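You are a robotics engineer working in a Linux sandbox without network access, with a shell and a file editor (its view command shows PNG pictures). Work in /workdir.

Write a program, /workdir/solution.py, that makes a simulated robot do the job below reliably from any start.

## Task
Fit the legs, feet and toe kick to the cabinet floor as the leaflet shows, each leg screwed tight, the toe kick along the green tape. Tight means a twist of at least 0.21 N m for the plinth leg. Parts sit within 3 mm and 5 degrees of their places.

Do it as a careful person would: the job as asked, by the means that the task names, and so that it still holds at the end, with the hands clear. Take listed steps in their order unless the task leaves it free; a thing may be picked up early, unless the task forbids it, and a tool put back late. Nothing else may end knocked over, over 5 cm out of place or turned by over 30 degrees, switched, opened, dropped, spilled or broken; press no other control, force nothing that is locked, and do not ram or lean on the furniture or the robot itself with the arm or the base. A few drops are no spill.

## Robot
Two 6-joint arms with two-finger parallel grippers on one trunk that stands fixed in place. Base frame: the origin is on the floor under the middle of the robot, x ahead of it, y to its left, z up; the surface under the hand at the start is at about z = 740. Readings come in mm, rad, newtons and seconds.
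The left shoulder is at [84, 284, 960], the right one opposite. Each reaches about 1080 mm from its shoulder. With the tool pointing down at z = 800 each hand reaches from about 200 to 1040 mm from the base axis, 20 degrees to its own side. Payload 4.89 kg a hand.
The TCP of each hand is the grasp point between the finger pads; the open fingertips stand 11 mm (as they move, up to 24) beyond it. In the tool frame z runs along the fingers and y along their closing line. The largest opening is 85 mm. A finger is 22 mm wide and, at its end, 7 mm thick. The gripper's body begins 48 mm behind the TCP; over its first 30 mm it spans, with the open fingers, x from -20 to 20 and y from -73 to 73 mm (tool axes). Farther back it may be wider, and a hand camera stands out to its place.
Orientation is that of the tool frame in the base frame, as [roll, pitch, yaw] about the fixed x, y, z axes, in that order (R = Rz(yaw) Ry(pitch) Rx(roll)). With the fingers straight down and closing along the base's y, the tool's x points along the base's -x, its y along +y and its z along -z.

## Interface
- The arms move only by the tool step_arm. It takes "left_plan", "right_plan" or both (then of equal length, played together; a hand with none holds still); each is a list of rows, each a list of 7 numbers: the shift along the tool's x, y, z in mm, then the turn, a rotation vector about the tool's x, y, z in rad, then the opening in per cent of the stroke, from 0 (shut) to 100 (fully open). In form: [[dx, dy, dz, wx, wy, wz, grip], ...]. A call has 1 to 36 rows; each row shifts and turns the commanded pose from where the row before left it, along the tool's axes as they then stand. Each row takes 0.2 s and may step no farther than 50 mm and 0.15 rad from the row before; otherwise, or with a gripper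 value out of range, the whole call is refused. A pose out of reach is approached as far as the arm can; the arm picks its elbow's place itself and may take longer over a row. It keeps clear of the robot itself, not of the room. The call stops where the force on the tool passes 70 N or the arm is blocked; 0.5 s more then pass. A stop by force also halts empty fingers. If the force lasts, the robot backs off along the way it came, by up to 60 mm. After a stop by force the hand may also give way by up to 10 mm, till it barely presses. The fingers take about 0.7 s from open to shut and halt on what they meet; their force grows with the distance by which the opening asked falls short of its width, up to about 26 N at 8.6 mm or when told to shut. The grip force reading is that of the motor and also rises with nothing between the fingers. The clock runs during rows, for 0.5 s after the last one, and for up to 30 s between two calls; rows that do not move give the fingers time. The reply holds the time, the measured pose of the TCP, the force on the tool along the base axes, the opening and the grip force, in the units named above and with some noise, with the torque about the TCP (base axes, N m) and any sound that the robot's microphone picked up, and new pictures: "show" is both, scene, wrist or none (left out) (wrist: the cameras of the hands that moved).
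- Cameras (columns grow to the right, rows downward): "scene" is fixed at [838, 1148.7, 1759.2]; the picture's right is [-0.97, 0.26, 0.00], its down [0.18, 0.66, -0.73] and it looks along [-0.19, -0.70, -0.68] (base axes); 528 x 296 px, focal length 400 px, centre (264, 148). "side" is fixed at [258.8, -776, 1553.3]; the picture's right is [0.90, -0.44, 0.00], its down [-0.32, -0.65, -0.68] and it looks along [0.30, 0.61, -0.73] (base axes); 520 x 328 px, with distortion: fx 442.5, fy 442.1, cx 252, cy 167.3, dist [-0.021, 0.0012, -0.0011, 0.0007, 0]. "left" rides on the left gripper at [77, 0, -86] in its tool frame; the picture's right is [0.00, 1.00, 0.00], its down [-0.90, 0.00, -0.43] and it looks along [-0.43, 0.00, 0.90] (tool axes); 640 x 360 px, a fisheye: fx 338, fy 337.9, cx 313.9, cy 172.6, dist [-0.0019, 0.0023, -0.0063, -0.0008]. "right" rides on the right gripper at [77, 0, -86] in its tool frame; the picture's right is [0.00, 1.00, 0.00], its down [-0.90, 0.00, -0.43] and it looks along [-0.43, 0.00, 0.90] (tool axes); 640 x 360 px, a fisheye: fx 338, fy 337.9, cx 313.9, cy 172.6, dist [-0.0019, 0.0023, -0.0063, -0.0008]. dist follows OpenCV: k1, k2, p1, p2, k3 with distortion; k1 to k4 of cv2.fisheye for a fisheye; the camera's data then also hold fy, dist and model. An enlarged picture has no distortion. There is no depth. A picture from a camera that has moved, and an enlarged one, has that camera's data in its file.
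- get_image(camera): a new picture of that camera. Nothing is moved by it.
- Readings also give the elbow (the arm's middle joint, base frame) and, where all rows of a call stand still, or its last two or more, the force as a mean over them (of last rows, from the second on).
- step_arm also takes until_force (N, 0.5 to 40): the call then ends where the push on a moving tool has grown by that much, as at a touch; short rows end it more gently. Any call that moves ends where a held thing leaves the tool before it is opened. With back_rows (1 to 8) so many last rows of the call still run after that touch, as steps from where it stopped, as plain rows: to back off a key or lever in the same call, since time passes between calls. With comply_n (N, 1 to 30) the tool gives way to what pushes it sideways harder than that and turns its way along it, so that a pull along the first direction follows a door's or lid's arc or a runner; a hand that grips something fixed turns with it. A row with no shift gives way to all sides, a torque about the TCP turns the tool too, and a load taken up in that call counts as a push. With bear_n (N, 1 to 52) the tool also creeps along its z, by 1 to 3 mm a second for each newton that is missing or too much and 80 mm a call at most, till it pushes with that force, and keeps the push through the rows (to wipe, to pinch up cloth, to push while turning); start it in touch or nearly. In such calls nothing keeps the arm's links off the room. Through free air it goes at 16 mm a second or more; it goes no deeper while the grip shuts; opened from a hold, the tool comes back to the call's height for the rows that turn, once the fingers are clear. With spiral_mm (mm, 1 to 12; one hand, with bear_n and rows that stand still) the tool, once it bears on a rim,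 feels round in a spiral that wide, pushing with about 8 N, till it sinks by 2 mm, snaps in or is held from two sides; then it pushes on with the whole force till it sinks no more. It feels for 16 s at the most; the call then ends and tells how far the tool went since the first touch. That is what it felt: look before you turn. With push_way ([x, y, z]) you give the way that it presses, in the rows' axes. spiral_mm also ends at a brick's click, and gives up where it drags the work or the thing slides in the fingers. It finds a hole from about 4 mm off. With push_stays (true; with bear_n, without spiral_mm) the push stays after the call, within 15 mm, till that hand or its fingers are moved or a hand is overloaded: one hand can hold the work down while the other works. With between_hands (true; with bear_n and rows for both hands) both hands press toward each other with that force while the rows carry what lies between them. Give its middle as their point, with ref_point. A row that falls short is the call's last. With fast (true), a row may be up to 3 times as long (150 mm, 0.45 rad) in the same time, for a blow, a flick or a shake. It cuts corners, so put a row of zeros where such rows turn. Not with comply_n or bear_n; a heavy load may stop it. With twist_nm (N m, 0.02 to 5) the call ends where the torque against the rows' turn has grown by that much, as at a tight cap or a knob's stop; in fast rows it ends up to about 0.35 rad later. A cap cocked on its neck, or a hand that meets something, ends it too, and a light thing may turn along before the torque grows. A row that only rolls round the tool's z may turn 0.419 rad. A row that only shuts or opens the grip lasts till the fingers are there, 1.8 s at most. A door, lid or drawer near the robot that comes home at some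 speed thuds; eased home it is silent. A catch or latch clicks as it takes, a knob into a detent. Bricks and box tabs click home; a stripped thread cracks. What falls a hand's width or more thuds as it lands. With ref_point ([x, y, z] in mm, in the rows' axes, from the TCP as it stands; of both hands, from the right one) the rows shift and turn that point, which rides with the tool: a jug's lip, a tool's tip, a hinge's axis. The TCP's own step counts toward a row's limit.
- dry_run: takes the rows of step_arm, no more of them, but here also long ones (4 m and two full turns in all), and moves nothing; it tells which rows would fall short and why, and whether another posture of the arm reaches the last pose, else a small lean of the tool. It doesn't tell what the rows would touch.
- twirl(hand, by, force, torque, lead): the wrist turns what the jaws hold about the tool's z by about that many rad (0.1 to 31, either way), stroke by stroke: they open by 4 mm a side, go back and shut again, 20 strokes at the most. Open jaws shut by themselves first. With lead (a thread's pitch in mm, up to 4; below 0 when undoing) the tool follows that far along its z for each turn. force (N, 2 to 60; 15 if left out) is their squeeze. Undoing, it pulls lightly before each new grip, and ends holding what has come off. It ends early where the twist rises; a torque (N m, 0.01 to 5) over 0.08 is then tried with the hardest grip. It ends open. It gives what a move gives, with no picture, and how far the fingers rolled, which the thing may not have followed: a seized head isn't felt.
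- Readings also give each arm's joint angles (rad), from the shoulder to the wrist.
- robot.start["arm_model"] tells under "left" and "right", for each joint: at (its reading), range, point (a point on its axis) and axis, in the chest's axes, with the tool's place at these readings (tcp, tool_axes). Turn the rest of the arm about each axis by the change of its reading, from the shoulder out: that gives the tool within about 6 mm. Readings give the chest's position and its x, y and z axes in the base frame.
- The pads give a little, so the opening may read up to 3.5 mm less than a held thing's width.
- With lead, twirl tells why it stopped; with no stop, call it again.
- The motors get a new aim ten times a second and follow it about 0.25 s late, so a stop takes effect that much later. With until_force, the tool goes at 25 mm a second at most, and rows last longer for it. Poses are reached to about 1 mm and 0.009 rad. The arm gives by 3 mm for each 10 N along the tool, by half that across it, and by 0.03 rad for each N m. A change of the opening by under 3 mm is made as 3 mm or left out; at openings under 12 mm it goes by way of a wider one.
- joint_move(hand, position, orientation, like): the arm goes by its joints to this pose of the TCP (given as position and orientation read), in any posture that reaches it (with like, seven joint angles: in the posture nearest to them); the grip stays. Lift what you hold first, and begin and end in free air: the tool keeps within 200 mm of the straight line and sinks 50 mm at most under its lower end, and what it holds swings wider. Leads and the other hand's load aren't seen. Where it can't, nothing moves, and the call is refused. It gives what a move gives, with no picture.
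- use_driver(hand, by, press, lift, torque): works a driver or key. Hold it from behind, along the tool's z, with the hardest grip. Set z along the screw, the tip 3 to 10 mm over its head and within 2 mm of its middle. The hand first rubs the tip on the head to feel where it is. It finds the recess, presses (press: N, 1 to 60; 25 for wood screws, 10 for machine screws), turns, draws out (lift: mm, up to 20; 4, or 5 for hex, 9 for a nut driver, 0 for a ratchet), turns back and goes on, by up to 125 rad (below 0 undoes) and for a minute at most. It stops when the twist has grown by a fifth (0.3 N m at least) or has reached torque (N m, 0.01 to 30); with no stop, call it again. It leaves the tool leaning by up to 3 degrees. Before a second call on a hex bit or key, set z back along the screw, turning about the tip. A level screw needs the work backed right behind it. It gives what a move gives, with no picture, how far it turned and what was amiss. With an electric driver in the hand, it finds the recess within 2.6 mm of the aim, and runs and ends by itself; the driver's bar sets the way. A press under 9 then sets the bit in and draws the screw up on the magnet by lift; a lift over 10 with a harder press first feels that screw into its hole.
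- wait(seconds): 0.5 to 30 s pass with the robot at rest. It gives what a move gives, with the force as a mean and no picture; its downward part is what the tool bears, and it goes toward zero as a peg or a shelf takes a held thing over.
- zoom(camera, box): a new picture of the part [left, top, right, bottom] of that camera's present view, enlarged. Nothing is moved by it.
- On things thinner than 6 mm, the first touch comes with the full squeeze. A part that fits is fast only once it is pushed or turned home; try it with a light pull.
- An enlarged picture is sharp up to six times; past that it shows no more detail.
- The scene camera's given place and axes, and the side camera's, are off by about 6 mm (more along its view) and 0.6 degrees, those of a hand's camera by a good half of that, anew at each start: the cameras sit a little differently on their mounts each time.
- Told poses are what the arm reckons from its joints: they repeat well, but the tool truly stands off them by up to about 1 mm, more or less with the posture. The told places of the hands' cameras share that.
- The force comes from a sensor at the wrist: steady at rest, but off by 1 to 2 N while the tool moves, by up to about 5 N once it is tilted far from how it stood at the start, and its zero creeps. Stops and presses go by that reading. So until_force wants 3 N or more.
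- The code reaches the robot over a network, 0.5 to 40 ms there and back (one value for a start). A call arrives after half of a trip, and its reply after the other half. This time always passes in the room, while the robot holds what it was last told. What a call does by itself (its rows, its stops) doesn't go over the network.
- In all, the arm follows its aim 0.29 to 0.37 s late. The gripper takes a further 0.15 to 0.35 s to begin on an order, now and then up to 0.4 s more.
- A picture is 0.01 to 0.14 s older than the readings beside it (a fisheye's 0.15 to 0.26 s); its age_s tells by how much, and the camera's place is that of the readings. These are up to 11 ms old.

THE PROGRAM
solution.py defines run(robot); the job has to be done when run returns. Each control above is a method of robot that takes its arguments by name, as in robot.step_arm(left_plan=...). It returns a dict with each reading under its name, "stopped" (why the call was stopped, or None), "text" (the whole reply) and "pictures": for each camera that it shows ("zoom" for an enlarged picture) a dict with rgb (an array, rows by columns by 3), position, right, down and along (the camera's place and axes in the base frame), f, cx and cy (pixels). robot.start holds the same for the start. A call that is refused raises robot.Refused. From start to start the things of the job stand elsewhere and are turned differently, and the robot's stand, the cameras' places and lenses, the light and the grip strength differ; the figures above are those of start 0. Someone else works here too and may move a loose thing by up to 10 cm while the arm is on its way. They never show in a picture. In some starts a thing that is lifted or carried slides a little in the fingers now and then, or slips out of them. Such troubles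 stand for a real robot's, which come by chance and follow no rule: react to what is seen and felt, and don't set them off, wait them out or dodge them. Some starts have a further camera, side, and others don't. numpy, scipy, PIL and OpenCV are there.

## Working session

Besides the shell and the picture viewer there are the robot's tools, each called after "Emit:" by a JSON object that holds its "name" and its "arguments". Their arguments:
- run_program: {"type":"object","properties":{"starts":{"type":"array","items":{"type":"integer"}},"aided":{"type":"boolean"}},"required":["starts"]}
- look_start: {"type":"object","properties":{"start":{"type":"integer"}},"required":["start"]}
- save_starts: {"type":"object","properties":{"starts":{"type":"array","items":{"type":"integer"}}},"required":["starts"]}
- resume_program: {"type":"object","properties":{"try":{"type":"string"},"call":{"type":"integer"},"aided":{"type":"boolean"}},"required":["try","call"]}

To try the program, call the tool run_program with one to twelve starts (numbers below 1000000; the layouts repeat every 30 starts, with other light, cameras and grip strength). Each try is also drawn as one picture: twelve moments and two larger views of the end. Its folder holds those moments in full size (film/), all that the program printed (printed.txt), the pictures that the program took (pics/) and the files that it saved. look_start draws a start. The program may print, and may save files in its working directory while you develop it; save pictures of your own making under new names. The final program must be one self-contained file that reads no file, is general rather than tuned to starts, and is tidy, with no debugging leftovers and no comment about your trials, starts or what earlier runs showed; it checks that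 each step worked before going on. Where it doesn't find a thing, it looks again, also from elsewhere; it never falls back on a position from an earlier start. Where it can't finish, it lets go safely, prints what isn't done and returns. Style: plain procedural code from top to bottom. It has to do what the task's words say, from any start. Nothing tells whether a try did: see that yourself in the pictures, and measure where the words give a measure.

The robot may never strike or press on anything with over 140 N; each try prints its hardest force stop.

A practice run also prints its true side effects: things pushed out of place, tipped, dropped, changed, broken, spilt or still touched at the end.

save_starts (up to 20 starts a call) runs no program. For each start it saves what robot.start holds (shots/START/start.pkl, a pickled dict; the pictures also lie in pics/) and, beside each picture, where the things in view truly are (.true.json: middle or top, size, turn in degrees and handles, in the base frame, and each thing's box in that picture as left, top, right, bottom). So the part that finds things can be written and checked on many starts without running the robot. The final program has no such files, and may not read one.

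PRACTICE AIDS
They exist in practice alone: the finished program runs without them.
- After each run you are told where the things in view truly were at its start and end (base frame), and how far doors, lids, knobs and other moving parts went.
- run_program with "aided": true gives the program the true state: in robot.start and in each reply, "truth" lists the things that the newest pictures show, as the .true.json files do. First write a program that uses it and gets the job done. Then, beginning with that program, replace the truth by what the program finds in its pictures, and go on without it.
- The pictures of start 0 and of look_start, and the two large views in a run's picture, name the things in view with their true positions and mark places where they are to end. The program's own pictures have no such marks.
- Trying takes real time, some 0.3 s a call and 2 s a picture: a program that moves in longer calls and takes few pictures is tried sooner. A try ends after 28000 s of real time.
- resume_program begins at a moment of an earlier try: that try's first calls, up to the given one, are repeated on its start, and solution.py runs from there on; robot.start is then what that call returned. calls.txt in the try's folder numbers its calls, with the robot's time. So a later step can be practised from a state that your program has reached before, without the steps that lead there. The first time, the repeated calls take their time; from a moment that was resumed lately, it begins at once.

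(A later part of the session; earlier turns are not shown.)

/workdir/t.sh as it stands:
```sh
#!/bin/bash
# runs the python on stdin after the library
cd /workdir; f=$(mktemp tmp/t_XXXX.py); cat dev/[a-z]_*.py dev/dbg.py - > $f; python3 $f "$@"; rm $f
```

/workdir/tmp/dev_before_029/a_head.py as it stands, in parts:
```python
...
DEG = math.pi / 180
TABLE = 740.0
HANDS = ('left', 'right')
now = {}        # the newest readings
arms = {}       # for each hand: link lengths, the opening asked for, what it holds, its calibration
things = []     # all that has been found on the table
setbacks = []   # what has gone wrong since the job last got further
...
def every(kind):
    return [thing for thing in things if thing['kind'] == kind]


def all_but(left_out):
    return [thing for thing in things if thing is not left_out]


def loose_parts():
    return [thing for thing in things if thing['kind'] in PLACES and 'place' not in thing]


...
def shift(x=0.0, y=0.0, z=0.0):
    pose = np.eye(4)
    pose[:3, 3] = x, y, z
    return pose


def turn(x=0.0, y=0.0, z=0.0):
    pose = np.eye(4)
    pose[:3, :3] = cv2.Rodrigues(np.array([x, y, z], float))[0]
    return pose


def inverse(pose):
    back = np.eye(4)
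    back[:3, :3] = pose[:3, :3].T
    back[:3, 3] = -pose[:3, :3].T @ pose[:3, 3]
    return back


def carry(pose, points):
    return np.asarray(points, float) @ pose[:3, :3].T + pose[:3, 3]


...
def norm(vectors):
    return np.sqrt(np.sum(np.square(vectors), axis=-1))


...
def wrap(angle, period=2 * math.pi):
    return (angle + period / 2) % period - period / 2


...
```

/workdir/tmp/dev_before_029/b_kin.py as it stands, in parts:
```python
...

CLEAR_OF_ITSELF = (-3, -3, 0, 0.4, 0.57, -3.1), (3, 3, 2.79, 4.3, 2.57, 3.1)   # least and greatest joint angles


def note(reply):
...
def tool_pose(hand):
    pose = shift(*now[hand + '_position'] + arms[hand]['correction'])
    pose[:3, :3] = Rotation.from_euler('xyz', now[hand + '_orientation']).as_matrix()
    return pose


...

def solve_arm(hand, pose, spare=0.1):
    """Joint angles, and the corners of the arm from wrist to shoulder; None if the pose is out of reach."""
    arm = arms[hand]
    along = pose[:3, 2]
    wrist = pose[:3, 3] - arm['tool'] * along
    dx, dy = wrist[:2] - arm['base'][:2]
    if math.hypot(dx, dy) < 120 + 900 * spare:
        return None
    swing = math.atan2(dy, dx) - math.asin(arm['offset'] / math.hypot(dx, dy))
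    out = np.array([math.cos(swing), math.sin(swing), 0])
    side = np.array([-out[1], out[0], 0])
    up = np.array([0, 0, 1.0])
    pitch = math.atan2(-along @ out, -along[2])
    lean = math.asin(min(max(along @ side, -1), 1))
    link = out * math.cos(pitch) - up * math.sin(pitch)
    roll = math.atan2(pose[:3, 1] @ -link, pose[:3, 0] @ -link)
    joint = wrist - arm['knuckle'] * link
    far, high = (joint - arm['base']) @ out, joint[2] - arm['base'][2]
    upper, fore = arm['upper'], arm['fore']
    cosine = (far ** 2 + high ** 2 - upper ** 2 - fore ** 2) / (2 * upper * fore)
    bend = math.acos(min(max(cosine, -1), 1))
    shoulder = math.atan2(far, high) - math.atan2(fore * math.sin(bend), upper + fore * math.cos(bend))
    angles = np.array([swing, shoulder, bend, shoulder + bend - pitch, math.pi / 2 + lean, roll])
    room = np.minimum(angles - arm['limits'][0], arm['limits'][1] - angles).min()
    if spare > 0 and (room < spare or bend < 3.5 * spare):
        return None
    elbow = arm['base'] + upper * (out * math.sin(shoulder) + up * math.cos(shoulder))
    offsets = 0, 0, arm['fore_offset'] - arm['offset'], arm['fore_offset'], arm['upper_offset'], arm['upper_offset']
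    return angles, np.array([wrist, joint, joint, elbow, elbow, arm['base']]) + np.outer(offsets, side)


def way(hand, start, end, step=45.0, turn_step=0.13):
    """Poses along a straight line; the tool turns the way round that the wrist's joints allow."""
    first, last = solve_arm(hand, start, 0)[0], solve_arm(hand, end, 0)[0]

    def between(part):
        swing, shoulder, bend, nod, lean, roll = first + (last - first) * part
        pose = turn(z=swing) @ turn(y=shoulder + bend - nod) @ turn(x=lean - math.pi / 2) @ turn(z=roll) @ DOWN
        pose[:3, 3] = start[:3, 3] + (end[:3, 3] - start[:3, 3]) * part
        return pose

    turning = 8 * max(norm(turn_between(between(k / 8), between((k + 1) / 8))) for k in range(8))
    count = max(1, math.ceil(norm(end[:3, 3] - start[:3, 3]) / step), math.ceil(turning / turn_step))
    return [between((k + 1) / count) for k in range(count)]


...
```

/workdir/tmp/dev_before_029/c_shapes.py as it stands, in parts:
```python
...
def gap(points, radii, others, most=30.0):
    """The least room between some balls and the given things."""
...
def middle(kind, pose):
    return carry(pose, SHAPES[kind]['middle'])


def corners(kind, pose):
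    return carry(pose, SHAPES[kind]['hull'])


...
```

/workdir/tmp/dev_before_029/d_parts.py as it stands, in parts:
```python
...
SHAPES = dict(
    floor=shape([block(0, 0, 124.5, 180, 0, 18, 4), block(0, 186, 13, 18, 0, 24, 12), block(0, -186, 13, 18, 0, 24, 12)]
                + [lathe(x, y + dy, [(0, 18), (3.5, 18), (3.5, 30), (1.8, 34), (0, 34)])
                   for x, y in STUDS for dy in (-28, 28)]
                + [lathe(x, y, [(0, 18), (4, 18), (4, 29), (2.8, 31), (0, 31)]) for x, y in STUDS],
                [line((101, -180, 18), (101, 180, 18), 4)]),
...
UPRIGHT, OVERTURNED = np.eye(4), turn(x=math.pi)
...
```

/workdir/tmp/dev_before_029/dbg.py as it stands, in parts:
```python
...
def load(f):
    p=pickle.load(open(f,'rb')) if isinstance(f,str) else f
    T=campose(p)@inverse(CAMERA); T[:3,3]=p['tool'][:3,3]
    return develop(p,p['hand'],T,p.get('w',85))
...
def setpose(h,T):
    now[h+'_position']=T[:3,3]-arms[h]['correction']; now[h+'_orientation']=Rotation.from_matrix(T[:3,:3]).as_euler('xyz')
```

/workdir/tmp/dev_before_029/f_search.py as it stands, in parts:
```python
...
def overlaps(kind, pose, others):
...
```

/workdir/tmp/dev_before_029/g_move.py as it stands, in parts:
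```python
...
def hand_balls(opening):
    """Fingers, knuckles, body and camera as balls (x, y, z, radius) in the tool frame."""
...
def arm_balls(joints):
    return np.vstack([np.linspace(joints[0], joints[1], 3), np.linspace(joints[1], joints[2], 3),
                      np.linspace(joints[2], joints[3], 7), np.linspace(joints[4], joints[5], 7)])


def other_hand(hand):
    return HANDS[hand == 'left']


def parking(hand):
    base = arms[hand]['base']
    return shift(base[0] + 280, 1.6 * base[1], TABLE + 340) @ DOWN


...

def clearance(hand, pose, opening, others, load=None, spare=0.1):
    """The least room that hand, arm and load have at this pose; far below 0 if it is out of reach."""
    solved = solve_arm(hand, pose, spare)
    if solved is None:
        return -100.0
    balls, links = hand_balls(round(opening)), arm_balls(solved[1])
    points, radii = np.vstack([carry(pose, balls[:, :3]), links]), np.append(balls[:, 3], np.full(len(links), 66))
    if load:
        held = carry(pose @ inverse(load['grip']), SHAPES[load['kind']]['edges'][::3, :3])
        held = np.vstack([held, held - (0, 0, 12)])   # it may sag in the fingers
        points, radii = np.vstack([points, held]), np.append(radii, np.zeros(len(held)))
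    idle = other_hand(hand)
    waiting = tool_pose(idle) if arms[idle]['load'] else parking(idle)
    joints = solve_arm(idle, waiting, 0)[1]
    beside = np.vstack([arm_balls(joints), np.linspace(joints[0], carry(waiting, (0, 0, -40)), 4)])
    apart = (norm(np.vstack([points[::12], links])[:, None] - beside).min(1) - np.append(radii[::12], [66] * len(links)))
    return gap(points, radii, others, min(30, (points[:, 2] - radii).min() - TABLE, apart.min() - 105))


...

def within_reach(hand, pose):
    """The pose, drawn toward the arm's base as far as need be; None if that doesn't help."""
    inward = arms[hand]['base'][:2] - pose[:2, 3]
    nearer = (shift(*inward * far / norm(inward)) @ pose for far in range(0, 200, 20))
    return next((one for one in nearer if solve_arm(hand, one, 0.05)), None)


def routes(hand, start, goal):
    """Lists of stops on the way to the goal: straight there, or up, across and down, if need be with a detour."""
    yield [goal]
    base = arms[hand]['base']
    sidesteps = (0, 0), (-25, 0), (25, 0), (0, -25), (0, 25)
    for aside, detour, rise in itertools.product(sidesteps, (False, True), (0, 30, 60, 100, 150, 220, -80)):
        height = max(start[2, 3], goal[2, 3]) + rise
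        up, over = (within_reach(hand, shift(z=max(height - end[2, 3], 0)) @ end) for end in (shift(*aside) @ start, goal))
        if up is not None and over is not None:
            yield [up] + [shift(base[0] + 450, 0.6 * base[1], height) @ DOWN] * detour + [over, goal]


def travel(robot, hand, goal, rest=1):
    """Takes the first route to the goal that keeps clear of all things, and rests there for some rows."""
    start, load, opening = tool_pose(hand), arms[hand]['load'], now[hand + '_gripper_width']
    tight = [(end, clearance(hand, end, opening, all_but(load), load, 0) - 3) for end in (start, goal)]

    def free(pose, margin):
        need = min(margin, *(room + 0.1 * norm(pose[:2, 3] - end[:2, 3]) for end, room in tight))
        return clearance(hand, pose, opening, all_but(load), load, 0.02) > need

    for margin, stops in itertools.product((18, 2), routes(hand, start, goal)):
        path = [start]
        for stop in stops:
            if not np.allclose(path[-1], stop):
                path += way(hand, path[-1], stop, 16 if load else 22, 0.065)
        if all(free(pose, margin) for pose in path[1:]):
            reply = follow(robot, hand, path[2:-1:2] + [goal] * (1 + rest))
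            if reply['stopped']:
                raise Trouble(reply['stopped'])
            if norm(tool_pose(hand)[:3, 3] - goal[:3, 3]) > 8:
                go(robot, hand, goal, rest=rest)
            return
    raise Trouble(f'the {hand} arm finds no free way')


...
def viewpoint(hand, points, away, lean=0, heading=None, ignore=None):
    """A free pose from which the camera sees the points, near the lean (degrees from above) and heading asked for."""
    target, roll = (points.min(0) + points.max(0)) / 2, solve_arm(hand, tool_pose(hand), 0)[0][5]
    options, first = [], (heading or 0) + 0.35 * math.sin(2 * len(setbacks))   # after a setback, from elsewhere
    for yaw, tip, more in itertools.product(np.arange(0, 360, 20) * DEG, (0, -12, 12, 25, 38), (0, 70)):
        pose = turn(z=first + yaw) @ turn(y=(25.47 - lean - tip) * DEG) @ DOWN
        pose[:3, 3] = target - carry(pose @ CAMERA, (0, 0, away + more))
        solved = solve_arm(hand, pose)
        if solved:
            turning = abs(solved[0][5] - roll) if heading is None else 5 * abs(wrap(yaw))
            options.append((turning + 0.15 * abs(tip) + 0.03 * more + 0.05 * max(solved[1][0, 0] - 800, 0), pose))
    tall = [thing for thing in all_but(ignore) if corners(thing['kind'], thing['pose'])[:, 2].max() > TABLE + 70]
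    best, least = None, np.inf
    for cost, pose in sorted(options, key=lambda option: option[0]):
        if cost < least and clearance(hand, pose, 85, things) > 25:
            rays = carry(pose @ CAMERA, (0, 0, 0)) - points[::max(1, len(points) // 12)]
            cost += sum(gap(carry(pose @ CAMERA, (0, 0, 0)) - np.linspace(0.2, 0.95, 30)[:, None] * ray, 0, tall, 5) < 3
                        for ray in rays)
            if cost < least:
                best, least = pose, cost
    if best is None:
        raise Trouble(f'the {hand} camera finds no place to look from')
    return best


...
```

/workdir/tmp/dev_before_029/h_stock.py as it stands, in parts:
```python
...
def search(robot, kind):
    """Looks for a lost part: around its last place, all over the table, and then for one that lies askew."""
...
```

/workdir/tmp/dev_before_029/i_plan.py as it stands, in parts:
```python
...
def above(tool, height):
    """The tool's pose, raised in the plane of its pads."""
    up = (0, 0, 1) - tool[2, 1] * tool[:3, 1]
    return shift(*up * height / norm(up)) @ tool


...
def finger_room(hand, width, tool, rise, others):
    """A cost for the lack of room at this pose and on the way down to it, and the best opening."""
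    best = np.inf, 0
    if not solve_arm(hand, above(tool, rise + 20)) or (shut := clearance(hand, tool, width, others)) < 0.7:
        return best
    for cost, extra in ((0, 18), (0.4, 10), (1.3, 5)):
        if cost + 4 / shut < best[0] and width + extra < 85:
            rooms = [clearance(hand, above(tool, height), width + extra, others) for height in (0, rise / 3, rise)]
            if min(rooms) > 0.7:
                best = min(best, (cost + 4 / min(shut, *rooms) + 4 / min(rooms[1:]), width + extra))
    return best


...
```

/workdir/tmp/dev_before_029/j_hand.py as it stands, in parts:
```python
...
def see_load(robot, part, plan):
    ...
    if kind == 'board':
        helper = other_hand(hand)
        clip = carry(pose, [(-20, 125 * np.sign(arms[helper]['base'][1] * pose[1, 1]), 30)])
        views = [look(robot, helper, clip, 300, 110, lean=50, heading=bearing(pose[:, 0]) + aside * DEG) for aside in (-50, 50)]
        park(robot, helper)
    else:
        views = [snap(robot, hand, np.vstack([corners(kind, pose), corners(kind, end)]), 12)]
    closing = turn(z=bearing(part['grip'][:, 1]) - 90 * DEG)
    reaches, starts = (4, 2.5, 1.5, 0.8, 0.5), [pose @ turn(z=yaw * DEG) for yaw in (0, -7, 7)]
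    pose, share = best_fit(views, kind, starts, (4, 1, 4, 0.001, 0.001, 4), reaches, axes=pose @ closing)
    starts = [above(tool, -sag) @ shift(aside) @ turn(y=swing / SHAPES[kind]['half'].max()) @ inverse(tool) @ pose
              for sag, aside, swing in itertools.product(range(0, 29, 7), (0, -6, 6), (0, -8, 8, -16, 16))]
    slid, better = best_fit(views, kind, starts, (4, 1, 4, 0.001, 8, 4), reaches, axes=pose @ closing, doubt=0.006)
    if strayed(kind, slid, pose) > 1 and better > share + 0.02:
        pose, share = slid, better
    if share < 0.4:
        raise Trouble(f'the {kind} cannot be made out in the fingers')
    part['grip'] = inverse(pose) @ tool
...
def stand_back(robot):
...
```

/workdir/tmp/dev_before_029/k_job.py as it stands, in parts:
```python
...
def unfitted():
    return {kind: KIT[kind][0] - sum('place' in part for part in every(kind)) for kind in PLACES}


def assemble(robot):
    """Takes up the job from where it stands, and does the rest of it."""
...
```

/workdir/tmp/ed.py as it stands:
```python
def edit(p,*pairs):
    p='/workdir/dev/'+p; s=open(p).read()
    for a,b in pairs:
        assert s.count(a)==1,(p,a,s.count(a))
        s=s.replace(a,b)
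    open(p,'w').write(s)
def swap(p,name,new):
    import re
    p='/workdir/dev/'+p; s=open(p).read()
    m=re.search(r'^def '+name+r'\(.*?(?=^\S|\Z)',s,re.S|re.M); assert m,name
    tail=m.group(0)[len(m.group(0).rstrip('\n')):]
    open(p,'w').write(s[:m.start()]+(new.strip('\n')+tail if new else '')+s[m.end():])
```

```bash
cd /workdir && export OMP_NUM_THREADS=1; cat > tmp/b1.py <<'E'
import re,collections
D,A=pickle.load(open('runs/029_start145/dry.pkl','rb'))
D+=pickle.load(open('runs/023_start145/dry.pkl','rb'))
for h in A: arms[h].update(A[h])
BAD,GOOD=[],[]
for h,path,t in D:
    m=re.search(r"row (\d+)",t)
    if m:
        k=int(m.group(1))-1
        if solve_arm(h,path[k],0.02): BAD.append((h,path[k],re.search(r'row \d+: ([^;]*)',t).group(1)))
        if k>1: GOOD.append((h,path[k-2]))
    else: GOOD.append((h,path[-1]))
print(len(BAD),len(GOOD),collections.Counter(b[2] for b in BAD))
def feat(h,P):
    a,j=solve_arm(h,P,0); balls=hand_balls(85); L=arm_balls(j)
    H=carry(P,balls[:,:3]); pts=np.vstack([H,L[:10]]); r=np.append(balls[:,3],[66]*10)
    plate=(norm((pts[:,[0,2]]-(200,800)).clip(0))-r).min()
    trunk=(norm(pts[:,:2])-r).min()
    own=np.vstack([L[13:],np.linspace(arms[h]['base'],arms[h]['base']-(0,0,160),4)])
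    self_=(norm(H[::4,None]-own).min(1)-balls[::4,3]).min()-66
    return plate,trunk,self_
FB=np.array([feat(h,P) for h,P,_ in BAD]); FG=np.array([feat(h,P) for h,P in GOOD])
for f,(h,P,t) in sorted(zip(FB.tolist(),BAD),key=lambda x:-x[0][0])[:70]:
    a,j=solve_arm(h,P,0); print(np.round(f),h[0],a,P[:3,3].round(),j[:2].round().astype(int).tolist(),t[-12:])
print(np.percentile(FG,[0,1,5,10,50],axis=0))
E
./t.sh < tmp/b1.py
```

```text
201 2000 Counter({"the arm would meet the robot's body": 200, 'the arm would meet the other arm': 1})
[150. 411.  -1.] r [-1.21 -0.24  2.46  1.16  2.07 -0.64] [ 320. -400.  943.] [[277, -615, 1046], [260, -570, 1134]] robot's body
[148. 422.   5.] r [-1.36 -0.21  2.46  1.14  2.12 -0.18] [ 330. -441.  949.] [[246, -648, 1041], [236, -604, 1131]] robot's body
[141. 443.  -4.] l [ 1.18 -0.12  2.47  1.07  1.04  0.6 ] [319. 375. 950.] [[281, 607, 1010], [270, 580, 1106]] robot's body
[136. 430.   2.] r [-1.28 -0.19  2.44  1.22  1.95 -0.54] [ 299. -439.  930.] [[267, -649, 1047], [253, -599, 1132]] robot's body
[135. 421. -10.] r [-1.05 -0.2   2.44  1.07  2.    0.1 ] [ 293. -355.  955.] [[307, -580, 1042], [287, -546, 1134]] robot's body
[134. 386. -13.] r [-1.33 -0.31  2.51  1.24  2.01 -0.47] [ 307. -429.  927.] [[248, -627, 1054], [234, -570, 1135]] robot's body
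[133. 412.  -3.] r [-1.26 -0.23  2.47  1.26  1.96 -0.61] [ 299. -426.  922.] [[269, -631, 1047], [252, -578, 1130]] robot's body
[130. 427.  -9.] l [ 0.98 -0.07  2.41  1.18  1.29  0.53] [271. 372. 927.] [[334, 586, 1018], [312, 554, 1110]] robot's body
[127. 399.  -1.] r [-1.38 -0.27  2.51  1.31  2.04 -0.53] [ 314. -452.  917.] [[239, -643, 1045], [228, -585, 1126]] robot's body
[126. 424.   9.] l [ 1.54 -0.21  2.45  1.23  1.15  0.32] [296. 497. 931.] [[204, 688, 1048], [202, 635, 1133]] robot's body
[124. 409. -11.] l [ 1.2  -0.22  2.52  1.28  1.14  0.77] [302. 393. 913.] [[277, 605, 1027], [258, 557, 1113]] robot's body
[121. 432.  15.] l [ 1.62 -0.18  2.46  1.22  1.07  0.42] [305. 520. 932.] [[180, 699, 1037], [183, 649, 1124]] robot's body
[119. 396.   1.] l [ 1.15 -0.27  2.51  1.32  1.12  0.38] [311. 395. 915.] [[287, 597, 1046], [262, 542, 1126]] robot's body
[115. 417.  10.] r [-1.59 -0.21  2.51  1.3   2.12 -0.28] [ 319. -508.  919.] [[190, -680, 1030], [191, -626, 1115]] robot's body
[113. 396. -19.] l [ 0.97 -0.15  2.52  1.25  1.18  0.45] [277. 334. 912.] [[313, 553, 1009], [289, 517, 1099]] robot's body
[113. 504.   7.] l [1.49 0.04 2.38 1.09 1.16 0.34] [297. 486. 941.] [[218, 708, 994], [216, 684, 1091]] robot's body
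[111. 436.   2.] l [ 1.3  -0.15  2.48  1.33  1.26  0.62] [282. 444. 902.] [[263, 650, 1028], [249, 598, 1112]] robot's body
[110. 442.  12.] l [ 1.09 -0.08  2.54  1.36  1.03  0.37] [325. 366. 896.] [[300, 588, 991], [279, 547, 1080]] robot's body
[110. 428.   4.] r [-1.4  -0.13  2.58  1.31  2.19 -0.75] [ 340. -434.  906.] [[232, -633, 990], [225, -591, 1081]] robot's body
[108. 441.  11.] l [ 1.62 -0.15  2.45  1.09  1.11 -0.44] [298. 492. 948.] [[182, 690, 1025], [184, 655, 1119]] robot's body
[102. 435.  -6.] r [-1.28 -0.13  2.53  1.31  2.02 -0.21] [ 306. -410.  902.] [[263, -626, 1002], [249, -582, 1091]] robot's body
[102. 436.   9.] r [-1.32 -0.1   2.58  1.37  2.16 -0.24] [ 337. -415.  894.] [[251, -623, 984], [240, -580, 1073]] robot's body
[ 98. 418.  11.] r [-1.04 -0.2   2.47  1.36  1.89  1.92] [ 289. -395.  903.] [[315, -591, 1043], [284, -538, 1122]] robot's body
[ 98. 382.   2.] r [-1.6  -0.31  2.56  1.42  2.   -0.4 ] [ 293. -510.  897.] [[188, -668, 1047], [189, -600, 1120]] robot's body
[ 97. 378.  -3.] r [-1.58 -0.33  2.54  1.39  1.96  1.86] [ 285. -501.  902.] [[192, -665, 1054], [192, -597, 1127]] robot's body
[ 97. 398.  13.] l [ 1.9  -0.24  2.57  1.32  0.93  0.47] [302. 578. 915.] [[112, 687, 1018], [129, 636, 1102]] robot's body
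[ 97. 423.   0.] l [ 1.53 -0.21  2.45  1.1   1.06 -2.43] [316. 476. 953.] [[206, 673, 1040], [204, 631, 1131]] robot's body
[ 93. 384.  -5.] r [-1.34 -0.3   2.56  1.47  1.91 -0.68] [ 289. -452.  884.] [[248, -629, 1044], [231, -561, 1115]] robot's body
[ 85. 461.  11.] l [ 1.46 -0.1   2.4   1.27  1.27 -2.17] [275. 499. 916.] [[227, 704, 1035], [221, 652, 1121]] robot's body
[ 80. 438.  20.] l [ 1.67 -0.14  2.48  1.35  1.27  0.11] [257. 522. 897.] [[167, 708, 1024], [172, 653, 1108]] robot's body
[ 79. 486.   9.] l [ 1.28 -0.01  2.4   1.23  1.24 -2.07] [290. 448. 915.] [[277, 671, 1007], [265, 633, 1099]] robot's body
[ 76. 423.  11.] l [ 1.73 -0.19  2.5   1.18  0.95 -2.43] [320. 533. 938.] [[154, 689, 1021], [160, 648, 1112]] robot's body
[ 76. 441.  14.] r [-2.01 -0.08  2.53  1.36  2.11 -0.21] [ 259. -601.  897.] [[69, -715, 993], [88, -673, 1082]] robot's body
[ 69.  84. 265.] r [ 1.11  0.7   1.97  3.88  1.42 -0.73] [291. 261. 943.] [[159, 77, 1028], [143, 45, 935]] he other arm
[ 69. 399.  -1.] r [-1.5  -0.24  2.58  1.32  2.14  2.71] [ 328. -463.  908.] [[210, -645, 1016], [207, -592, 1101]] robot's body
[ 63. 456.  12.] l [ 1.75 -0.03  2.55  1.42  1.05  0.82] [297. 536. 882.] [[145, 699, 976], [153, 655, 1066]] robot's body
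[ 62. 406.   9.] r [-1.92 -0.2   2.59  1.33  2.05  0.32] [ 276. -544.  898.] [[106, -682, 1000], [123, -638, 1088]] robot's body
[ 60. 475.  11.] r [-1.47  0.09  2.54  1.3   1.97  0.23] [ 291. -431.  892.] [[220, -656, 943], [217, -633, 1040]] robot's body
[ 59. 507.  19.] l [1.64 0.1  2.45 1.34 1.24 0.32] [266. 515. 884.] [[173, 723, 964], [176, 688, 1058]] robot's body
[  1.  39. 178.] l [-1.12  0.8   2.45  3.97  2.44 -2.16] [298.  47. 815.] [[87, 59, 932], [54, 127, 867]] robot's body
[  0.  78. 128.] l [-1.02  0.84  2.57  4.19  2.52 -2.4 ] [314. 128. 837.] [[94, 109, 937], [57, 170, 866]] robot's body
[ -0.  -5. 213.] l [-1.24  0.81  2.19  4.16  1.99  0.73] [ 224. -164.  869.] [[66, -4, 957], [52, 33, 866]] robot's body
[ -2. -14. 255.] l [-1.36  0.87  1.95  3.85  2.44  0.51] [ 241. -190.  871.] [[32, -97, 950], [21, -47, 864]] robot's body
[ -2. 130. 147.] r [0.75 0.56 2.68 3.86 1.83 0.95] [222.   1. 799.] [[165, -138, 989], [106, -194, 930]] robot's body
[ -3. -49. 221.] r [ 1.36  0.82  2.13  4.07  0.77 -2.76] [222. 139. 879.] [[21, 28, 953], [11, -15, 863]] robot's body
[ -3. 114. 161.] l [-0.88  0.74  2.52  4.15  1.37 -0.74] [230. -72. 813.] [[150, 100, 962], [110, 149, 885]] robot's body
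[ -3.  10. 241.] l [-1.2   0.44  2.23  2.16  2.39 -0.59] [232.  97. 803.] [[97, -43, 947], [65, 38, 996]] robot's body
[ -3.   2. 258.] r [1.22 0.48 2.14 1.96 0.76 0.44] [225. -87. 805.] [[95, 69, 937], [68, -5, 998]] robot's body
[ -3.  50. 255.] r [1.14 0.84 2.03 3.93 1.56 0.98] [227. 252. 831.] [[136, 63, 951], [115, 18, 864]] robot's body
[ -4.   3. 261.] l [-1.3   0.87  1.95  3.85  2.25 -0.6 ] [ 251. -214.  851.] [[62, -98, 948], [49, -49, 862]] robot's body
[ -4.  37. 259.] r [ 1.23  0.58  1.96  1.5   0.75 -0.06] [223. -92. 823.] [[105, 102, 907], [88, 54, 993]] robot's body
[ -4.  21. 201.] r [1.17 0.81 2.37 3.89 0.66 2.3 ] [296. -17. 814.] [[82, -29, 927], [52, -99, 862]] robot's body
[ -4.  93. 177.] r [0.95 0.81 2.41 4.2  1.28 0.34] [312.  44. 815.] [[144, -72, 945], [111, -118, 862]] robot's body
[ -4.  50. 258.] r [ 1.16  0.86  1.99  3.77  0.63 -3.  ] [361. 114. 854.] [[136, 88, 941], [112, 32, 862]] robot's body
[ -5.  94. 274.] r [ 1.15  0.91  1.82  3.65  0.64 -1.07] [385. 166. 852.] [[161, 139, 941], [136, 84, 861]] robot's body
[ -5.  43. 284.] l [-1.11  0.66  2.22  3.41  1.87  0.18] [ 259. -115.  771.] [[142, -42, 970], [103, 35, 919]] robot's body
[ -5.  37. 221.] l [-1.12  0.82  2.22  3.99  2.24  0.31] [320. -79. 833.] [[117, -5, 943], [92, 47, 861]] robot's body
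[ -5.  12. 271.] l [-1.21  0.78  2.08  3.74  1.83  0.03] [ 222. -216.  811.] [[100, -69, 961], [78, -9, 884]] robot's body
[ -5.  -5. 268.] l [-1.24  0.46  2.26  2.42  2.46  2.2 ] [240.  58. 809.] [[77, -45, 955], [46, 46, 984]] robot's body
[ -5.   5. 247.] l [-1.21  0.43  2.19  1.98  2.51  2.17] [248.  96. 833.] [[95, -52, 948], [67, 23, 1007]] robot's body
[ -5.  89. 245.] l [-0.99  0.8   2.19  3.88  1.34  0.22] [ 239. -193.  799.] [[184, -9, 947], [149, 43, 869]] robot's body
[ -5.  51. 173.] l [-1.12  0.54  2.64  3.45  2.38  1.27] [248. 129. 799.] [[71, 93, 960], [29, 179, 933]] robot's body
[ -5. -21. 260.] l [-1.28  0.66  2.28  3.4   2.49  1.07] [258. -37. 825.] [[56, -29, 957], [30, 57, 912]] robot's body
[ -5.  28. 311.] l [-1.27  0.8   1.92  3.29  2.43  1.19] [ 295. -171.  816.] [[95, -144, 950], [70, -63, 896]] robot's body
[ -5. 119. 155.] l [-0.83  0.82  2.52  4.18  1.25  2.9 ] [220. -69. 786.] [[162, 108, 940], [117, 158, 866]] robot's body
[ -5.  90. 142.] l [-0.98  0.7   2.64  3.95  2.29  0.79] [294. 118. 809.] [[104, 115, 959], [58, 183, 902]] robot's body
[ -5.  71. 163.] l [-1.04  0.54  2.66  3.61  2.19  0.92] [249. 107. 791.] [[89, 105, 973], [42, 184, 933]] robot's body
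[ -5.  68. 155.] l [-1.05  0.69  2.61  3.9   2.34  0.76] [283.  99. 812.] [[89, 100, 956], [48, 172, 900]] robot's body
[ -5. 108. 178.] l [-0.9   0.65  2.56  3.91  1.66  0.11] [259. -14. 787.] [[146, 95, 971], [99, 155, 907]] robot's body
[ -5.  30. 196.] l [-1.15  0.66  2.48  3.83  1.99  0.52] [226. -29. 796.] [[77, 57, 966], [45, 128, 903]] robot's body
[[-52.51 -56.24  14.98]
 [-27.64  -7.08  42.51]
 [ -6.5   52.58  94.94]
 [ -5.    91.58 125.42]
 [ 48.77 319.04 251.55]]
```

```bash
cd /workdir && export OMP_NUM_THREADS=1; grep -n "'leg', 'foot'" dev/[a-z]_*.py; grep -n "^[A-Z_]* = " dev/d_parts.py; PYTHONPATH=tmp python3 - <<'E'
from ed import *
edit('b_kin.py',
('''def solve_arm(hand, pose, spare=0.1):
    """Joint angles, and the corners of the arm from wrist to shoulder; None if the pose is out of reach."""''',
'''def solve_arm(hand, pose):
    """Joint angles, the arm's corners from wrist to shoulder, and the angle it has to spare (-1 if out of reach)."""'''),
('''    if math.hypot(dx, dy) < 120 + 900 * spare:
        return None
    swing = math.atan2(dy, dx) - math.asin(arm['offset'] / math.hypot(dx, dy))
''','''    radius = max(math.hypot(dx, dy), abs(arm['offset']))
    swing = math.atan2(dy, dx) - math.asin(arm['offset'] / radius)
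'''),
('''    room = np.minimum(angles - arm['limits'][0], arm['limits'][1] - angles).min()
    if spare > 0 and (room < spare or bend < 3.5 * spare):
        return None
''','''    stretch = min(bend / 3.5, (radius - 120) / 900)
    spare = min(stretch, *angles - arm['limits'][0], *arm['limits'][1] - angles) if stretch > 0.02 else -1
'''),
('''+ np.outer(offsets, side)
''','''+ np.outer(offsets, side), spare


def in_reach(hand, pose, spare=0.1):
    return solve_arm(hand, pose)[2] > spare
'''),
('solve_arm(hand, start, 0)[0], solve_arm(hand, end, 0)[0]','solve_arm(hand, start)[0], solve_arm(hand, end)[0]'))
swap('g_move.py','clearance','''def robot_room(hand, points, radii, links):
    """The least room that a hand and its arm's links have from the other arm, and that the hand has from its own."""
    idle = other_hand(hand)
    waiting = tool_pose(idle) if arms[idle]['load'] else parking(idle)
    joints = solve_arm(idle, waiting)[1]
    other = np.vstack([arm_balls(joints), arms[idle]['base'], np.linspace(joints[0], carry(waiting, (0, 0, -40)), 4)])
    own = np.vstack([links[-7:], arms[hand]['base'], arms[hand]['base'] - (0, 0, 90)])
    return min((norm(points[:, None] - other).min(1) - radii).min() - 105, norm(links[:, None] - other).min() - 171,
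               (norm(points[:, None] - own).min(1) - radii).min() - 95)


def clearance(hand, pose, opening, others, load=None, spare=0.1):
    """The least room that hand, arm and load have at this pose; far below 0 if it is out of reach."""
    _, joints, left = solve_arm(hand, pose)
    if left < spare:
        return -100.0
    balls, links = hand_balls(round(opening)), arm_balls(joints)
    points, radii = carry(pose, balls[:, :3]), balls[:, 3]
    if load:
        held = carry(pose @ inverse(load['grip']), SHAPES[load['kind']]['edges'][::3, :3])
        held = np.vstack([held, held - (0, 0, 12)])   # it may sag in the fingers
        points, radii = np.vstack([points, held]), np.append(radii, np.zeros(len(held)))
    apart = robot_room(hand, points[::7], radii[::7], links)
    points, radii = np.vstack([points, links]), np.append(radii, np.full(len(links), 66))
    plate = norm((points[:, ::2] - arms[hand]['base'][::2] - PLATE_EDGE).clip(0))
    return gap(points, radii, others, min(30, apart, (np.minimum(points[:, 2] - TABLE, plate) - radii).min()))
''')
edit('b_kin.py',('''greatest joint angles
''','''greatest joint angles
PLATE_EDGE = 145, -155   # the top front edge of the plate that bears the arms, as x and z from an arm's base
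'''))
edit('g_move.py',
('def within_reach(hand, pose):','def drawn_in(hand, pose, spare):'),
('''"""The pose, drawn toward the arm's base as far as need be; None if that doesn't help."""''','''"""The pose, drawn toward the arm's base till it is in reach; None if that doesn't help."""'''),
('if solve_arm(hand, one, 0.05))','if in_reach(hand, one, spare))'),
('def routes(hand, start, goal):','def routes(hand, start, goal, spare):'),
('''        up, over = (within_reach(hand, shift(z=max(height - end[2, 3], 0)) @ end) for end in (shift(*aside) @ start, goal))
''','''        up, over = (drawn_in(hand, shift(z=max(height - end[2, 3], 0)) @ end, spare) for end in (shift(*aside) @ start, goal))
'''),
('''    tight = [(end, clearance(hand, end, opening, all_but(load), load, 0) - 3) for end in (start, goal)]
''','''    spare = np.clip(min(solve_arm(hand, end)[2] for end in (start, goal)) - 0.04, -0.3, 0.02)
    tight = [(end, clearance(hand, end, opening, all_but(load), load, -1) - 3) for end in (start, goal)]
'''),
('load, 0.02) > need','load, spare) > need'),
('routes(hand, start, goal)):','routes(hand, start, goal, spare + 0.03)):'),
('solve_arm(hand, tool_pose(hand), 0)[0][5]','solve_arm(hand, tool_pose(hand))[0][5]'),
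('''        solved = solve_arm(hand, pose)
        if solved:
            turning = abs(solved[0][5] - roll) if heading is None else 5 * abs(wrap(yaw))
            options.append((turning + 0.15 * abs(tip) + 0.03 * more + 0.05 * max(solved[1][0, 0] - 800, 0), pose))
''','''        angles, joints, spare = solve_arm(hand, pose)
        if spare > 0.1:
            turning = abs(angles[5] - roll) if heading is None else 5 * abs(wrap(yaw))
            options.append((turning + 0.15 * abs(tip) + 0.03 * more + 0.05 * max(joints[0, 0] - 800, 0), pose))
'''))
edit('i_plan.py',('if not solve_arm(hand, above(tool, rise + 20))','if not in_reach(hand, above(tool, rise + 20))'))
E
sed -n 1,200p dev/d_parts.py
```

```text
dev/i_plan.py:54:    if kind in ('leg', 'foot'):
dev/i_plan.py:114:            poses = poses[:1] if kind in ('leg', 'foot') else poses
dev/k_job.py:20:    yaw = 0 if kind in ('leg', 'foot') else wrap(bearing(off[:, 0]) / DEG, 180 if kind == 'socket' else 360)
4:FLOOR_TOP = 18.0
5:STUDS = [(x, y) for x in (62.6, -61.4) for y in (-125, 125)]   # the tape runs along the floor's +x edge
6:SIDES = list(itertools.product((-1, 1), repeat=2))
8:SHAPES = dict(
36:RESTS = dict(
46:FLIPS = dict(leg=shift(z=86) @ OVERTURNED, hanger=shift(z=16) @ OVERTURNED, board=turn(z=math.pi))
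49:KIT = dict(leg_rack=(1, 0.4, 1, 1.04, 1.4), foot_rack=(1, 0.4, 1, 1.04, 1.4), leaflet=(1, 0.6, 1.4, 0.8, 1.04),
56:HOLDS = dict(
66:PLACES = dict(socket=(0, 16, 'floor'), leg=(5, 17, 'socket'), hanger=(27, 64, 'leg'), board=(0, 16, 'floor'), foot=(71, 20, 'leg'))
67:LOCKED_BY = dict(socket='leg', leg='leg', hanger='board')
68:THREAD = 5.0   # how far a leg sinks as it is screwed on

# ---------------------------------------------------------------- the kit

FLOOR_TOP = 18.0
STUDS = [(x, y) for x in (62.6, -61.4) for y in (-125, 125)]   # the tape runs along the floor's +x edge
SIDES = list(itertools.product((-1, 1), repeat=2))

SHAPES = dict(
    floor=shape([block(0, 0, 124.5, 180, 0, 18, 4), block(0, 186, 13, 18, 0, 24, 12), block(0, -186, 13, 18, 0, 24, 12)]
                + [lathe(x, y + dy, [(0, 18), (3.5, 18), (3.5, 30), (1.8, 34), (0, 34)])
                   for x, y in STUDS for dy in (-28, 28)]
                + [lathe(x, y, [(0, 18), (4, 18), (4, 29), (2.8, 31), (0, 31)]) for x, y in STUDS],
                [line((101, -180, 18), (101, 180, 18), 4)]),
    leg_rack=shape([rack(67.5, 79.5, 14, 37.5, 47.5, 17.2)]),
    foot_rack=shape([rack(72.5, 72.5, 26, 42.5, 42.5, 11)]),
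    stand=shape([block(0, 0, 80.5, 24, 0, 4, 3)] + [block(70.5 * x, 15.7 * y, 8.3, 8.3, 4, 21.5, 3) for x, y in SIDES]),
    leaflet=shape([easel((-210, -200.5, -100.5, 0, 100.5, 200.5, 210), (6, 144.5, 275.5, 308), 60 * DEG, 197)]),
    wall=shape([block(200, 0, 200, 900, 0, 900, 12)]),
    socket=shape([block(0, 0, 35.9, 22.9, 0, 5),
                  lathe(0, 0, [(16.6, 5), (21.3, 5), (21.3, 27), (18.7, 27), (16.6, 24.5)])],
                 [circle(x, 0, 5, r) for x, r in ((-28, 4.3), (0, 5), (28, 4.3))]),
    leg=shape([lathe(0, 0, [(4.2, 0), (14.7, 0), (16, 1.3), (16, 63), (4.2, 63)], (3, 4)),
               lathe(0, 0, [(10.5, 62), (16, 62), (16, 86), (12.4, 86), (10.5, 84)], (0, 1))],
              [circle(0, 0, z, 16, 3) for z in (12, 62)]),
    hanger=shape([lathe(0, 0, [(16.6, 3), (19, 0), (21.3, 0), (21.3, 16), (16.6, 16)]),
                  lathe(34, 0, [(4.7, 0), (9.3, 0), (9.3, 16), (7.7, 16), (4.7, 12.5)]), block(23, 0, 3, 5, 0, 15)]),
    foot=shape([lathe(0, 0, [(0, 0), (8.4, 0), (9.9, 2), (9.9, 20), (0, 20)]),
                lathe(0, 0, [(0, 20), (25, 20), (25, 31.5), (23, 33.5), (0, 33.5)])], [circle(0, 0, 33.8, 17.1, 1.3)]),
    board=shape([block(0, 0, 6.4, 180, 0, 100, 4)]
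                + [solid for y in (-125, 125) for solid in (
                    block(-7.5, y, 1.5, 12, 43, 74, 3), block(-15.5, y, 9, 6.8, 43.5, 53.5),
                    lathe(-19.5, y, [(0, 27.5), (1.5, 27.5), (4, 33), (4, 43.5), (0, 43.5)]))]))

# The ways in which a thing comes to rest: its attitude, and the turn about the vertical after which it looks the same.
UPRIGHT, OVERTURNED = np.eye(4), turn(x=math.pi)
RESTS = dict(
    leg_rack=[(UPRIGHT, 180)], foot_rack=[(UPRIGHT, 90)], stand=[(UPRIGHT, 180)],
    leaflet=[(turn(z=-45 * DEG), 90)], board=[(UPRIGHT, 360)],
    socket=[(UPRIGHT, 180), (turn(x=94 * DEG), 360), (turn(y=124 * DEG), 360), (OVERTURNED, 180)],
    leg=[(UPRIGHT, 1), (turn(y=90 * DEG), 180)],
    hanger=[(UPRIGHT, 360), (turn(x=90 * DEG) @ turn(z=-20.7 * DEG), 360)],
    foot=[(UPRIGHT, 1), (turn(y=52 * DEG), 360), (OVERTURNED, 1)])


# Half turns that leave a thing's outline nearly as it is.
FLIPS = dict(leg=shift(z=86) @ OVERTURNED, hanger=shift(z=16) @ OVERTURNED, board=turn(z=math.pi))

# How many there are of each, with its least and greatest brightness and redness against the table's.
KIT = dict(leg_rack=(1, 0.4, 1, 1.04, 1.4), foot_rack=(1, 0.4, 1, 1.04, 1.4), leaflet=(1, 0.6, 1.4, 0.8, 1.04),
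           board=(1, 0.7, 1.5, 0.8, 1.04), socket=(4, 0.35, 0.95, 0.8, 1.05), hanger=(2, 0.3, 1, 1.2, 3),
           leg=(4, 0.1, 0.52, 0.8, 1.1), foot=(4, 0.45, 1.4, 0.8, 1.06), stand=(1, 0.3, 1, 0.97, 1.4))

# The ways to hold each part: its width between the pads, the frame whose z axis lies between them, the turns (degrees)
# of the closing line about that axis, the stretch of it where the pads can bear, the heights at which the tool's axis may
# cross it, and how far the fingertips may reach past that point.
HOLDS = dict(
    socket=[(42.6, UPRIGHT, range(0, 360, 10), (6, 27), (19,), (12, 9, 6.5, 5)),
            (45.8, UPRIGHT, (0, 180), (0, 5), (2.5,), (14, 9)), (71.8, UPRIGHT, (90, 270), (0, 5), (2.5,), (14, 9))],
    leg=[(32, UPRIGHT, range(0, 360, 5), (2, 86), (62, 43, 74, 24, 12), (8, 4, 0))],
    hanger=[(42.6, UPRIGHT, range(0, 360, 10), (0, 16), (14, 2), (11.5, 9, 7, 5)),
            (16, shift(z=8) @ turn(x=90 * DEG), (0, 180), (-2, 3), (0,), (4,))],
    board=[(12.8, UPRIGHT, (90, 270), (0, 100), (72,), (20, 10))],
    foot=[(50, UPRIGHT, range(0, 360, 10), (20, 31.5), (26, 31, 20), (10, 6, 4))])

# For each part, in the leaflet's order: the height of its place over the floor's top, how deep it slides in, and what onto.
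PLACES = dict(socket=(0, 16, 'floor'), leg=(5, 17, 'socket'), hanger=(27, 64, 'leg'), board=(0, 16, 'floor'), foot=(71, 20, 'leg'))
LOCKED_BY = dict(socket='leg', leg='leg', hanger='board')
THREAD = 5.0   # how far a leg sinks as it is screwed on
```

```bash
cd /workdir && export OMP_NUM_THREADS=1; grep -c "ROUND" dev/d_parts.py; PYTHONPATH=tmp python3 - <<'E'
from ed import *
edit('d_parts.py',
('''(OVERTURNED, 1)])


# Half turns''','''(OVERTURNED, 1)])

ROUND = 'leg', 'foot'   # their turn about their own axis makes no difference

# Half turns'''),
('''PLACES = dict(socket=(0, 16, 'floor'), leg=(5, 17, 'socket'), hanger=(27, 64, 'leg'), board=(0, 16, 'floor'), foot=(71, 20, 'leg'))''',
'''PLACES = dict(socket=(0, 16, 'floor'), leg=(5, 17, 'socket'), hanger=(27, 64, 'leg'), board=(0, 16, 'floor'),
              foot=(71, 20, 'leg'))'''))
edit('i_plan.py',("    if kind in ('leg', 'foot'):","    if kind in ROUND:"),("if kind in ('leg', 'foot') else","if kind in ROUND else"))
edit('k_job.py',("if kind in ('leg', 'foot') else","if kind in ROUND else"))
edit('j_hand.py',('''    reaches, starts = (4, 2.5, 1.5, 0.8, 0.5), [pose @ turn(z=yaw * DEG) for yaw in (0, -7, 7)]
''','''    reaches = 4, 2.5, 1.5, 0.8, 0.5
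    starts = [pose] if kind in ROUND else [pose @ turn(z=yaw * DEG) for yaw in (0, -7, 7)]
'''))
E
cat > tmp/fz.py <<'E'
# the whole job on a make-believe robot, to try planning and travel
import collections, traceback
seed=int(sys.argv[1]); rng=np.random.default_rng(seed)
class Fake:
    class Refused(Exception): pass
    def step_arm(s,**k):
        h='left' if 'left_plan' in k else 'right'; T=tool_pose(h)
        for r in k[h+'_plan']:
            assert norm(r[:3])<=50 and norm(r[3:6])<=0.15,(r,)
            T=T@shift(*r[:3])@turn(*r[3:6])
            sp=solve_arm(h,T)[2]
            if sp<LOW[0]: LOW[0]=sp
        setpose(h,T); ENDS.append((h,T))
        return {'stopped':None,h+'_gripper_width':r[6]*0.85 or WIDTH[0],'text':''}
    def twirl(s,**k): return dict(text='rose to the torque')
    def wait(s,**k): return {}
WIDTH=[0]; LOW=[1]; ENDS=[]
def snap(*a,**k): return None
def still_there(*a): return True
def has_colour(*a): return True
def evidence(*a): return 1
def best_fit(views,kind,starts,slack,*a,**k):
    if 'doubt' in k and rng.random()<0.25 and kind!='board': return starts[rng.integers(30)],1.0
    if 'axes' in k and 'doubt' not in k and kind!='board': return starts[rng.integers(len(starts))]@turn(z=rng.normal()*2*DEG),0.9
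    return starts[0],0.9
_pick=pick_up
def pick_up(robot,part,plan): WIDTH[0]=plan['width']; N[0]+=1; _pick(robot,part,plan)
N=[0]
for k in map(int,sys.argv[2:]):
    things[:]=pickle.load(open(f'tmp/things{k}.pkl','rb')); t0=time.time(); N[0]=0; LOW[0]=1
    now['table']=cv2.convexHull(np.vstack([corners(t['kind'],t['pose'])[:,:2] for t in things if t['kind']!='wall']).astype(np.float32))
    f=every('floor')[0]; f['seat']=f['pose']
    for part in loose_parts():
        if part['kind']!='board' and rng.random()<0.6:
            for _ in range(50):
                a=rng.uniform(0,7); c=middle(part['kind'],part['pose'])
                P=shift(*rng.uniform(30,100)*np.array([math.cos(a),math.sin(a)]))@shift(*c)@turn(z=rng.uniform(0,7))@shift(*-c)@part['pose']
                if gap(corners(part['kind'],P),0,all_but(part))>10 and not overlaps(part['kind'],P,all_but(part)): part['pose']=P; break
    for h in HANDS: setpose(h,parking(h)); now[h+'_gripper_width']=85; arms[h].update(load=None,opening=85)
    setbacks.clear(); S=[]
    while len(S)<6:
        try: assemble(Fake()); break
        except Trouble as e:
            fr=[x.name for x in traceback.extract_tb(e.__traceback__)][-4:]
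            S.append((str(e),fr)); setbacks.append(1)
            pickle.dump((things,arms,{a:b for a,b in now.items() if a!='pictures'}),open(f'tmp/fz_{seed}_{k}_{len(S)}.pkl','wb'))
        except Exception as e: S.append(traceback.format_exc()[-600:]); break
    stand_back(Fake())
    print(seed,k,'picks',N[0],'left',sum(unfitted().values()),'spare',round(LOW[0],2),round(time.time()-t0),'s',S,flush=True)
pickle.dump(ENDS,open(f'tmp/ends{seed}.pkl','wb'))
E
(timeout 560 ./t.sh 1 $(seq 0 14) < tmp/fz.py > tmp/fz1.txt 2>&1 & timeout 560 ./t.sh 2 $(seq 15 29) < tmp/fz.py > tmp/fz2.txt 2>&1; wait); cat tmp/fz1.txt tmp/fz2.txt | cut -c1-700
```

```text
0
1 0 picks 17 left 0 spare -0.02 34 s []
1 1 picks 16 left 0 spare 0.1 25 s []
1 2 picks 16 left 0 spare 0.04 28 s []
1 3 picks 17 left 0 spare 0.11 25 s []
1 4 picks 15 left 0 spare -1 34 s []
1 5 picks 16 left 0 spare 0.04 26 s []
1 6 picks 15 left 0 spare 0.1 27 s []
1 7 picks 15 left 0 spare 0.09 26 s []
1 8 picks 9 left 6 spare 0.13 54 s [('there is no room to take hold of the hanger', ['assemble', 'fit_next', 'fit_part', 'set_aside']), ('there is no room to take hold of the hanger', ['assemble', 'fit_next', 'fit_part', 'set_aside']), ('there is no room to take hold of the hanger', ['assemble', 'fit_next', 'fit_part', 'set_aside']), ('there is no room to take hold of the hanger', ['assemble', 'fit_next', 'fit_part', 'set_aside']), ('there is no room to take hold of the hanger', ['assemble', 'fit_next', 'fit_part', 'set_aside']), ('there is no room to take hold of the hanger', ['assemble', 'fit_next', 'fit_part', 'set_aside'])]
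1 9 picks 11 left 5 spare 0.1 23 s ['r, (0, 16, 24, 44))\n    ~~~~~~~~~~^^^^^^^^^^^^^^^^^^^^^^^^^^^^^^^^^^^^^\n  File "/workdir/tmp/t_Jffc.py", line 974, in find_parts\n    find(robot, chart(views, *WORKTOP, 4), [\'board\'], (*heights, 4))\n                ~~~~~^^^^^^^^^^^^^^^^^^^^\n  File "/workdir/tmp/t_Jffc.py", line 558, in chart\n    views = [view for view in views if eye(view)[2, 2] < -0.8] or views\n                                       ~~~^^^^^^\n  File "/workdir/tmp/t_Jffc.py", line 412, in eye\n    return view[\'tool\'] @ CAMERA @ arms[view[\'hand\']][\'mount\']\n           ~~~~^^^^^^^^\nTypeError: \'NoneType\' object is not subscriptable\n']
1 10 picks 16 left 0 spare -0.15 29 s []
1 11 picks 18 left 0 spare 0.06 29 s []
The hands could not be parked: the left arm finds no free way.
1 12 picks 3 left 14 spare -1 6 s [('the left arm finds no free way', ['inspect', 'look', 'park', 'travel']), ('the left arm finds no free way', ['locate', 'inspect', 'look', 'travel']), ('the left arm finds no free way', ['locate', 'inspect', 'look', 'travel']), ('the left arm finds no free way', ['inspect', 'look', 'park', 'travel']), ('the left arm finds no free way', ['locate', 'inspect', 'look', 'travel']), ('the left arm finds no free way', ['locate', 'inspect', 'look', 'travel'])]
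The hands could not be parked: the left arm finds no free way.
1 13 picks 11 left 6 spare -1 42 s [('the left arm finds no free way', ['inspect', 'look', 'park', 'travel']), ('the left arm finds no free way', ['inspect', 'look', 'park', 'travel']), ('the left arm finds no free way', ['inspect', 'look', 'park', 'travel']), ('the left arm finds no free way', ['inspect', 'look', 'park', 'travel']), ('the left arm finds no free way', ['inspect', 'look', 'park', 'travel']), ('the left arm finds no free way', ['inspect', 'look', 'park', 'travel'])]
1 14 picks 15 left 0 spare 0.09 24 s []
2 15 picks 15 left 0 spare 0.07 27 s []
2 16 picks 15 left 0 spare -0.12 23 s []
2 17 picks 15 left 0 spare 0.02 24 s []
2 18 picks 15 left 0 spare 0.12 22 s []
2 19 picks 17 left 0 spare -1 21 s []
2 20 picks 15 left 0 spare 0.1 24 s []
2 21 picks 11 left 5 spare -1 26 s ['r, (0, 16, 24, 44))\n    ~~~~~~~~~~^^^^^^^^^^^^^^^^^^^^^^^^^^^^^^^^^^^^^\n  File "/workdir/tmp/t_MaQD.py", line 974, in find_parts\n    find(robot, chart(views, *WORKTOP, 4), [\'board\'], (*heights, 4))\n                ~~~~~^^^^^^^^^^^^^^^^^^^^\n  File "/workdir/tmp/t_MaQD.py", line 558, in chart\n    views = [view for view in views if eye(view)[2, 2] < -0.8] or views\n                                       ~~~^^^^^^\n  File "/workdir/tmp/t_MaQD.py", line 412, in eye\n    return view[\'tool\'] @ CAMERA @ arms[view[\'hand\']][\'mount\']\n           ~~~~^^^^^^^^\nTypeError: \'NoneType\' object is not subscriptable\n']
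2 22 picks 17 left 0 spare 0.07 35 s []
2 23 picks 15 left 0 spare 0.12 29 s []
2 24 picks 15 left 0 spare 0.09 28 s []
2 25 picks 16 left 0 spare 0.08 22 s []
2 26 picks 17 left 0 spare -0.02 34 s []
2 27 picks 10 left 5 spare 0.13 18 s ['r, (0, 16, 24, 44))\n    ~~~~~~~~~~^^^^^^^^^^^^^^^^^^^^^^^^^^^^^^^^^^^^^\n  File "/workdir/tmp/t_MaQD.py", line 974, in find_parts\n    find(robot, chart(views, *WORKTOP, 4), [\'board\'], (*heights, 4))\n                ~~~~~^^^^^^^^^^^^^^^^^^^^\n  File "/workdir/tmp/t_MaQD.py", line 558, in chart\n    views = [view for view in views if eye(view)[2, 2] < -0.8] or views\n                                       ~~~^^^^^^\n  File "/workdir/tmp/t_MaQD.py", line 412, in eye\n    return view[\'tool\'] @ CAMERA @ arms[view[\'hand\']][\'mount\']\n           ~~~~^^^^^^^^\nTypeError: \'NoneType\' object is not subscriptable\n']
2 28 picks 15 left 0 spare -0.12 29 s []
2 29 picks 16 left 0 spare -1 32 s []
```

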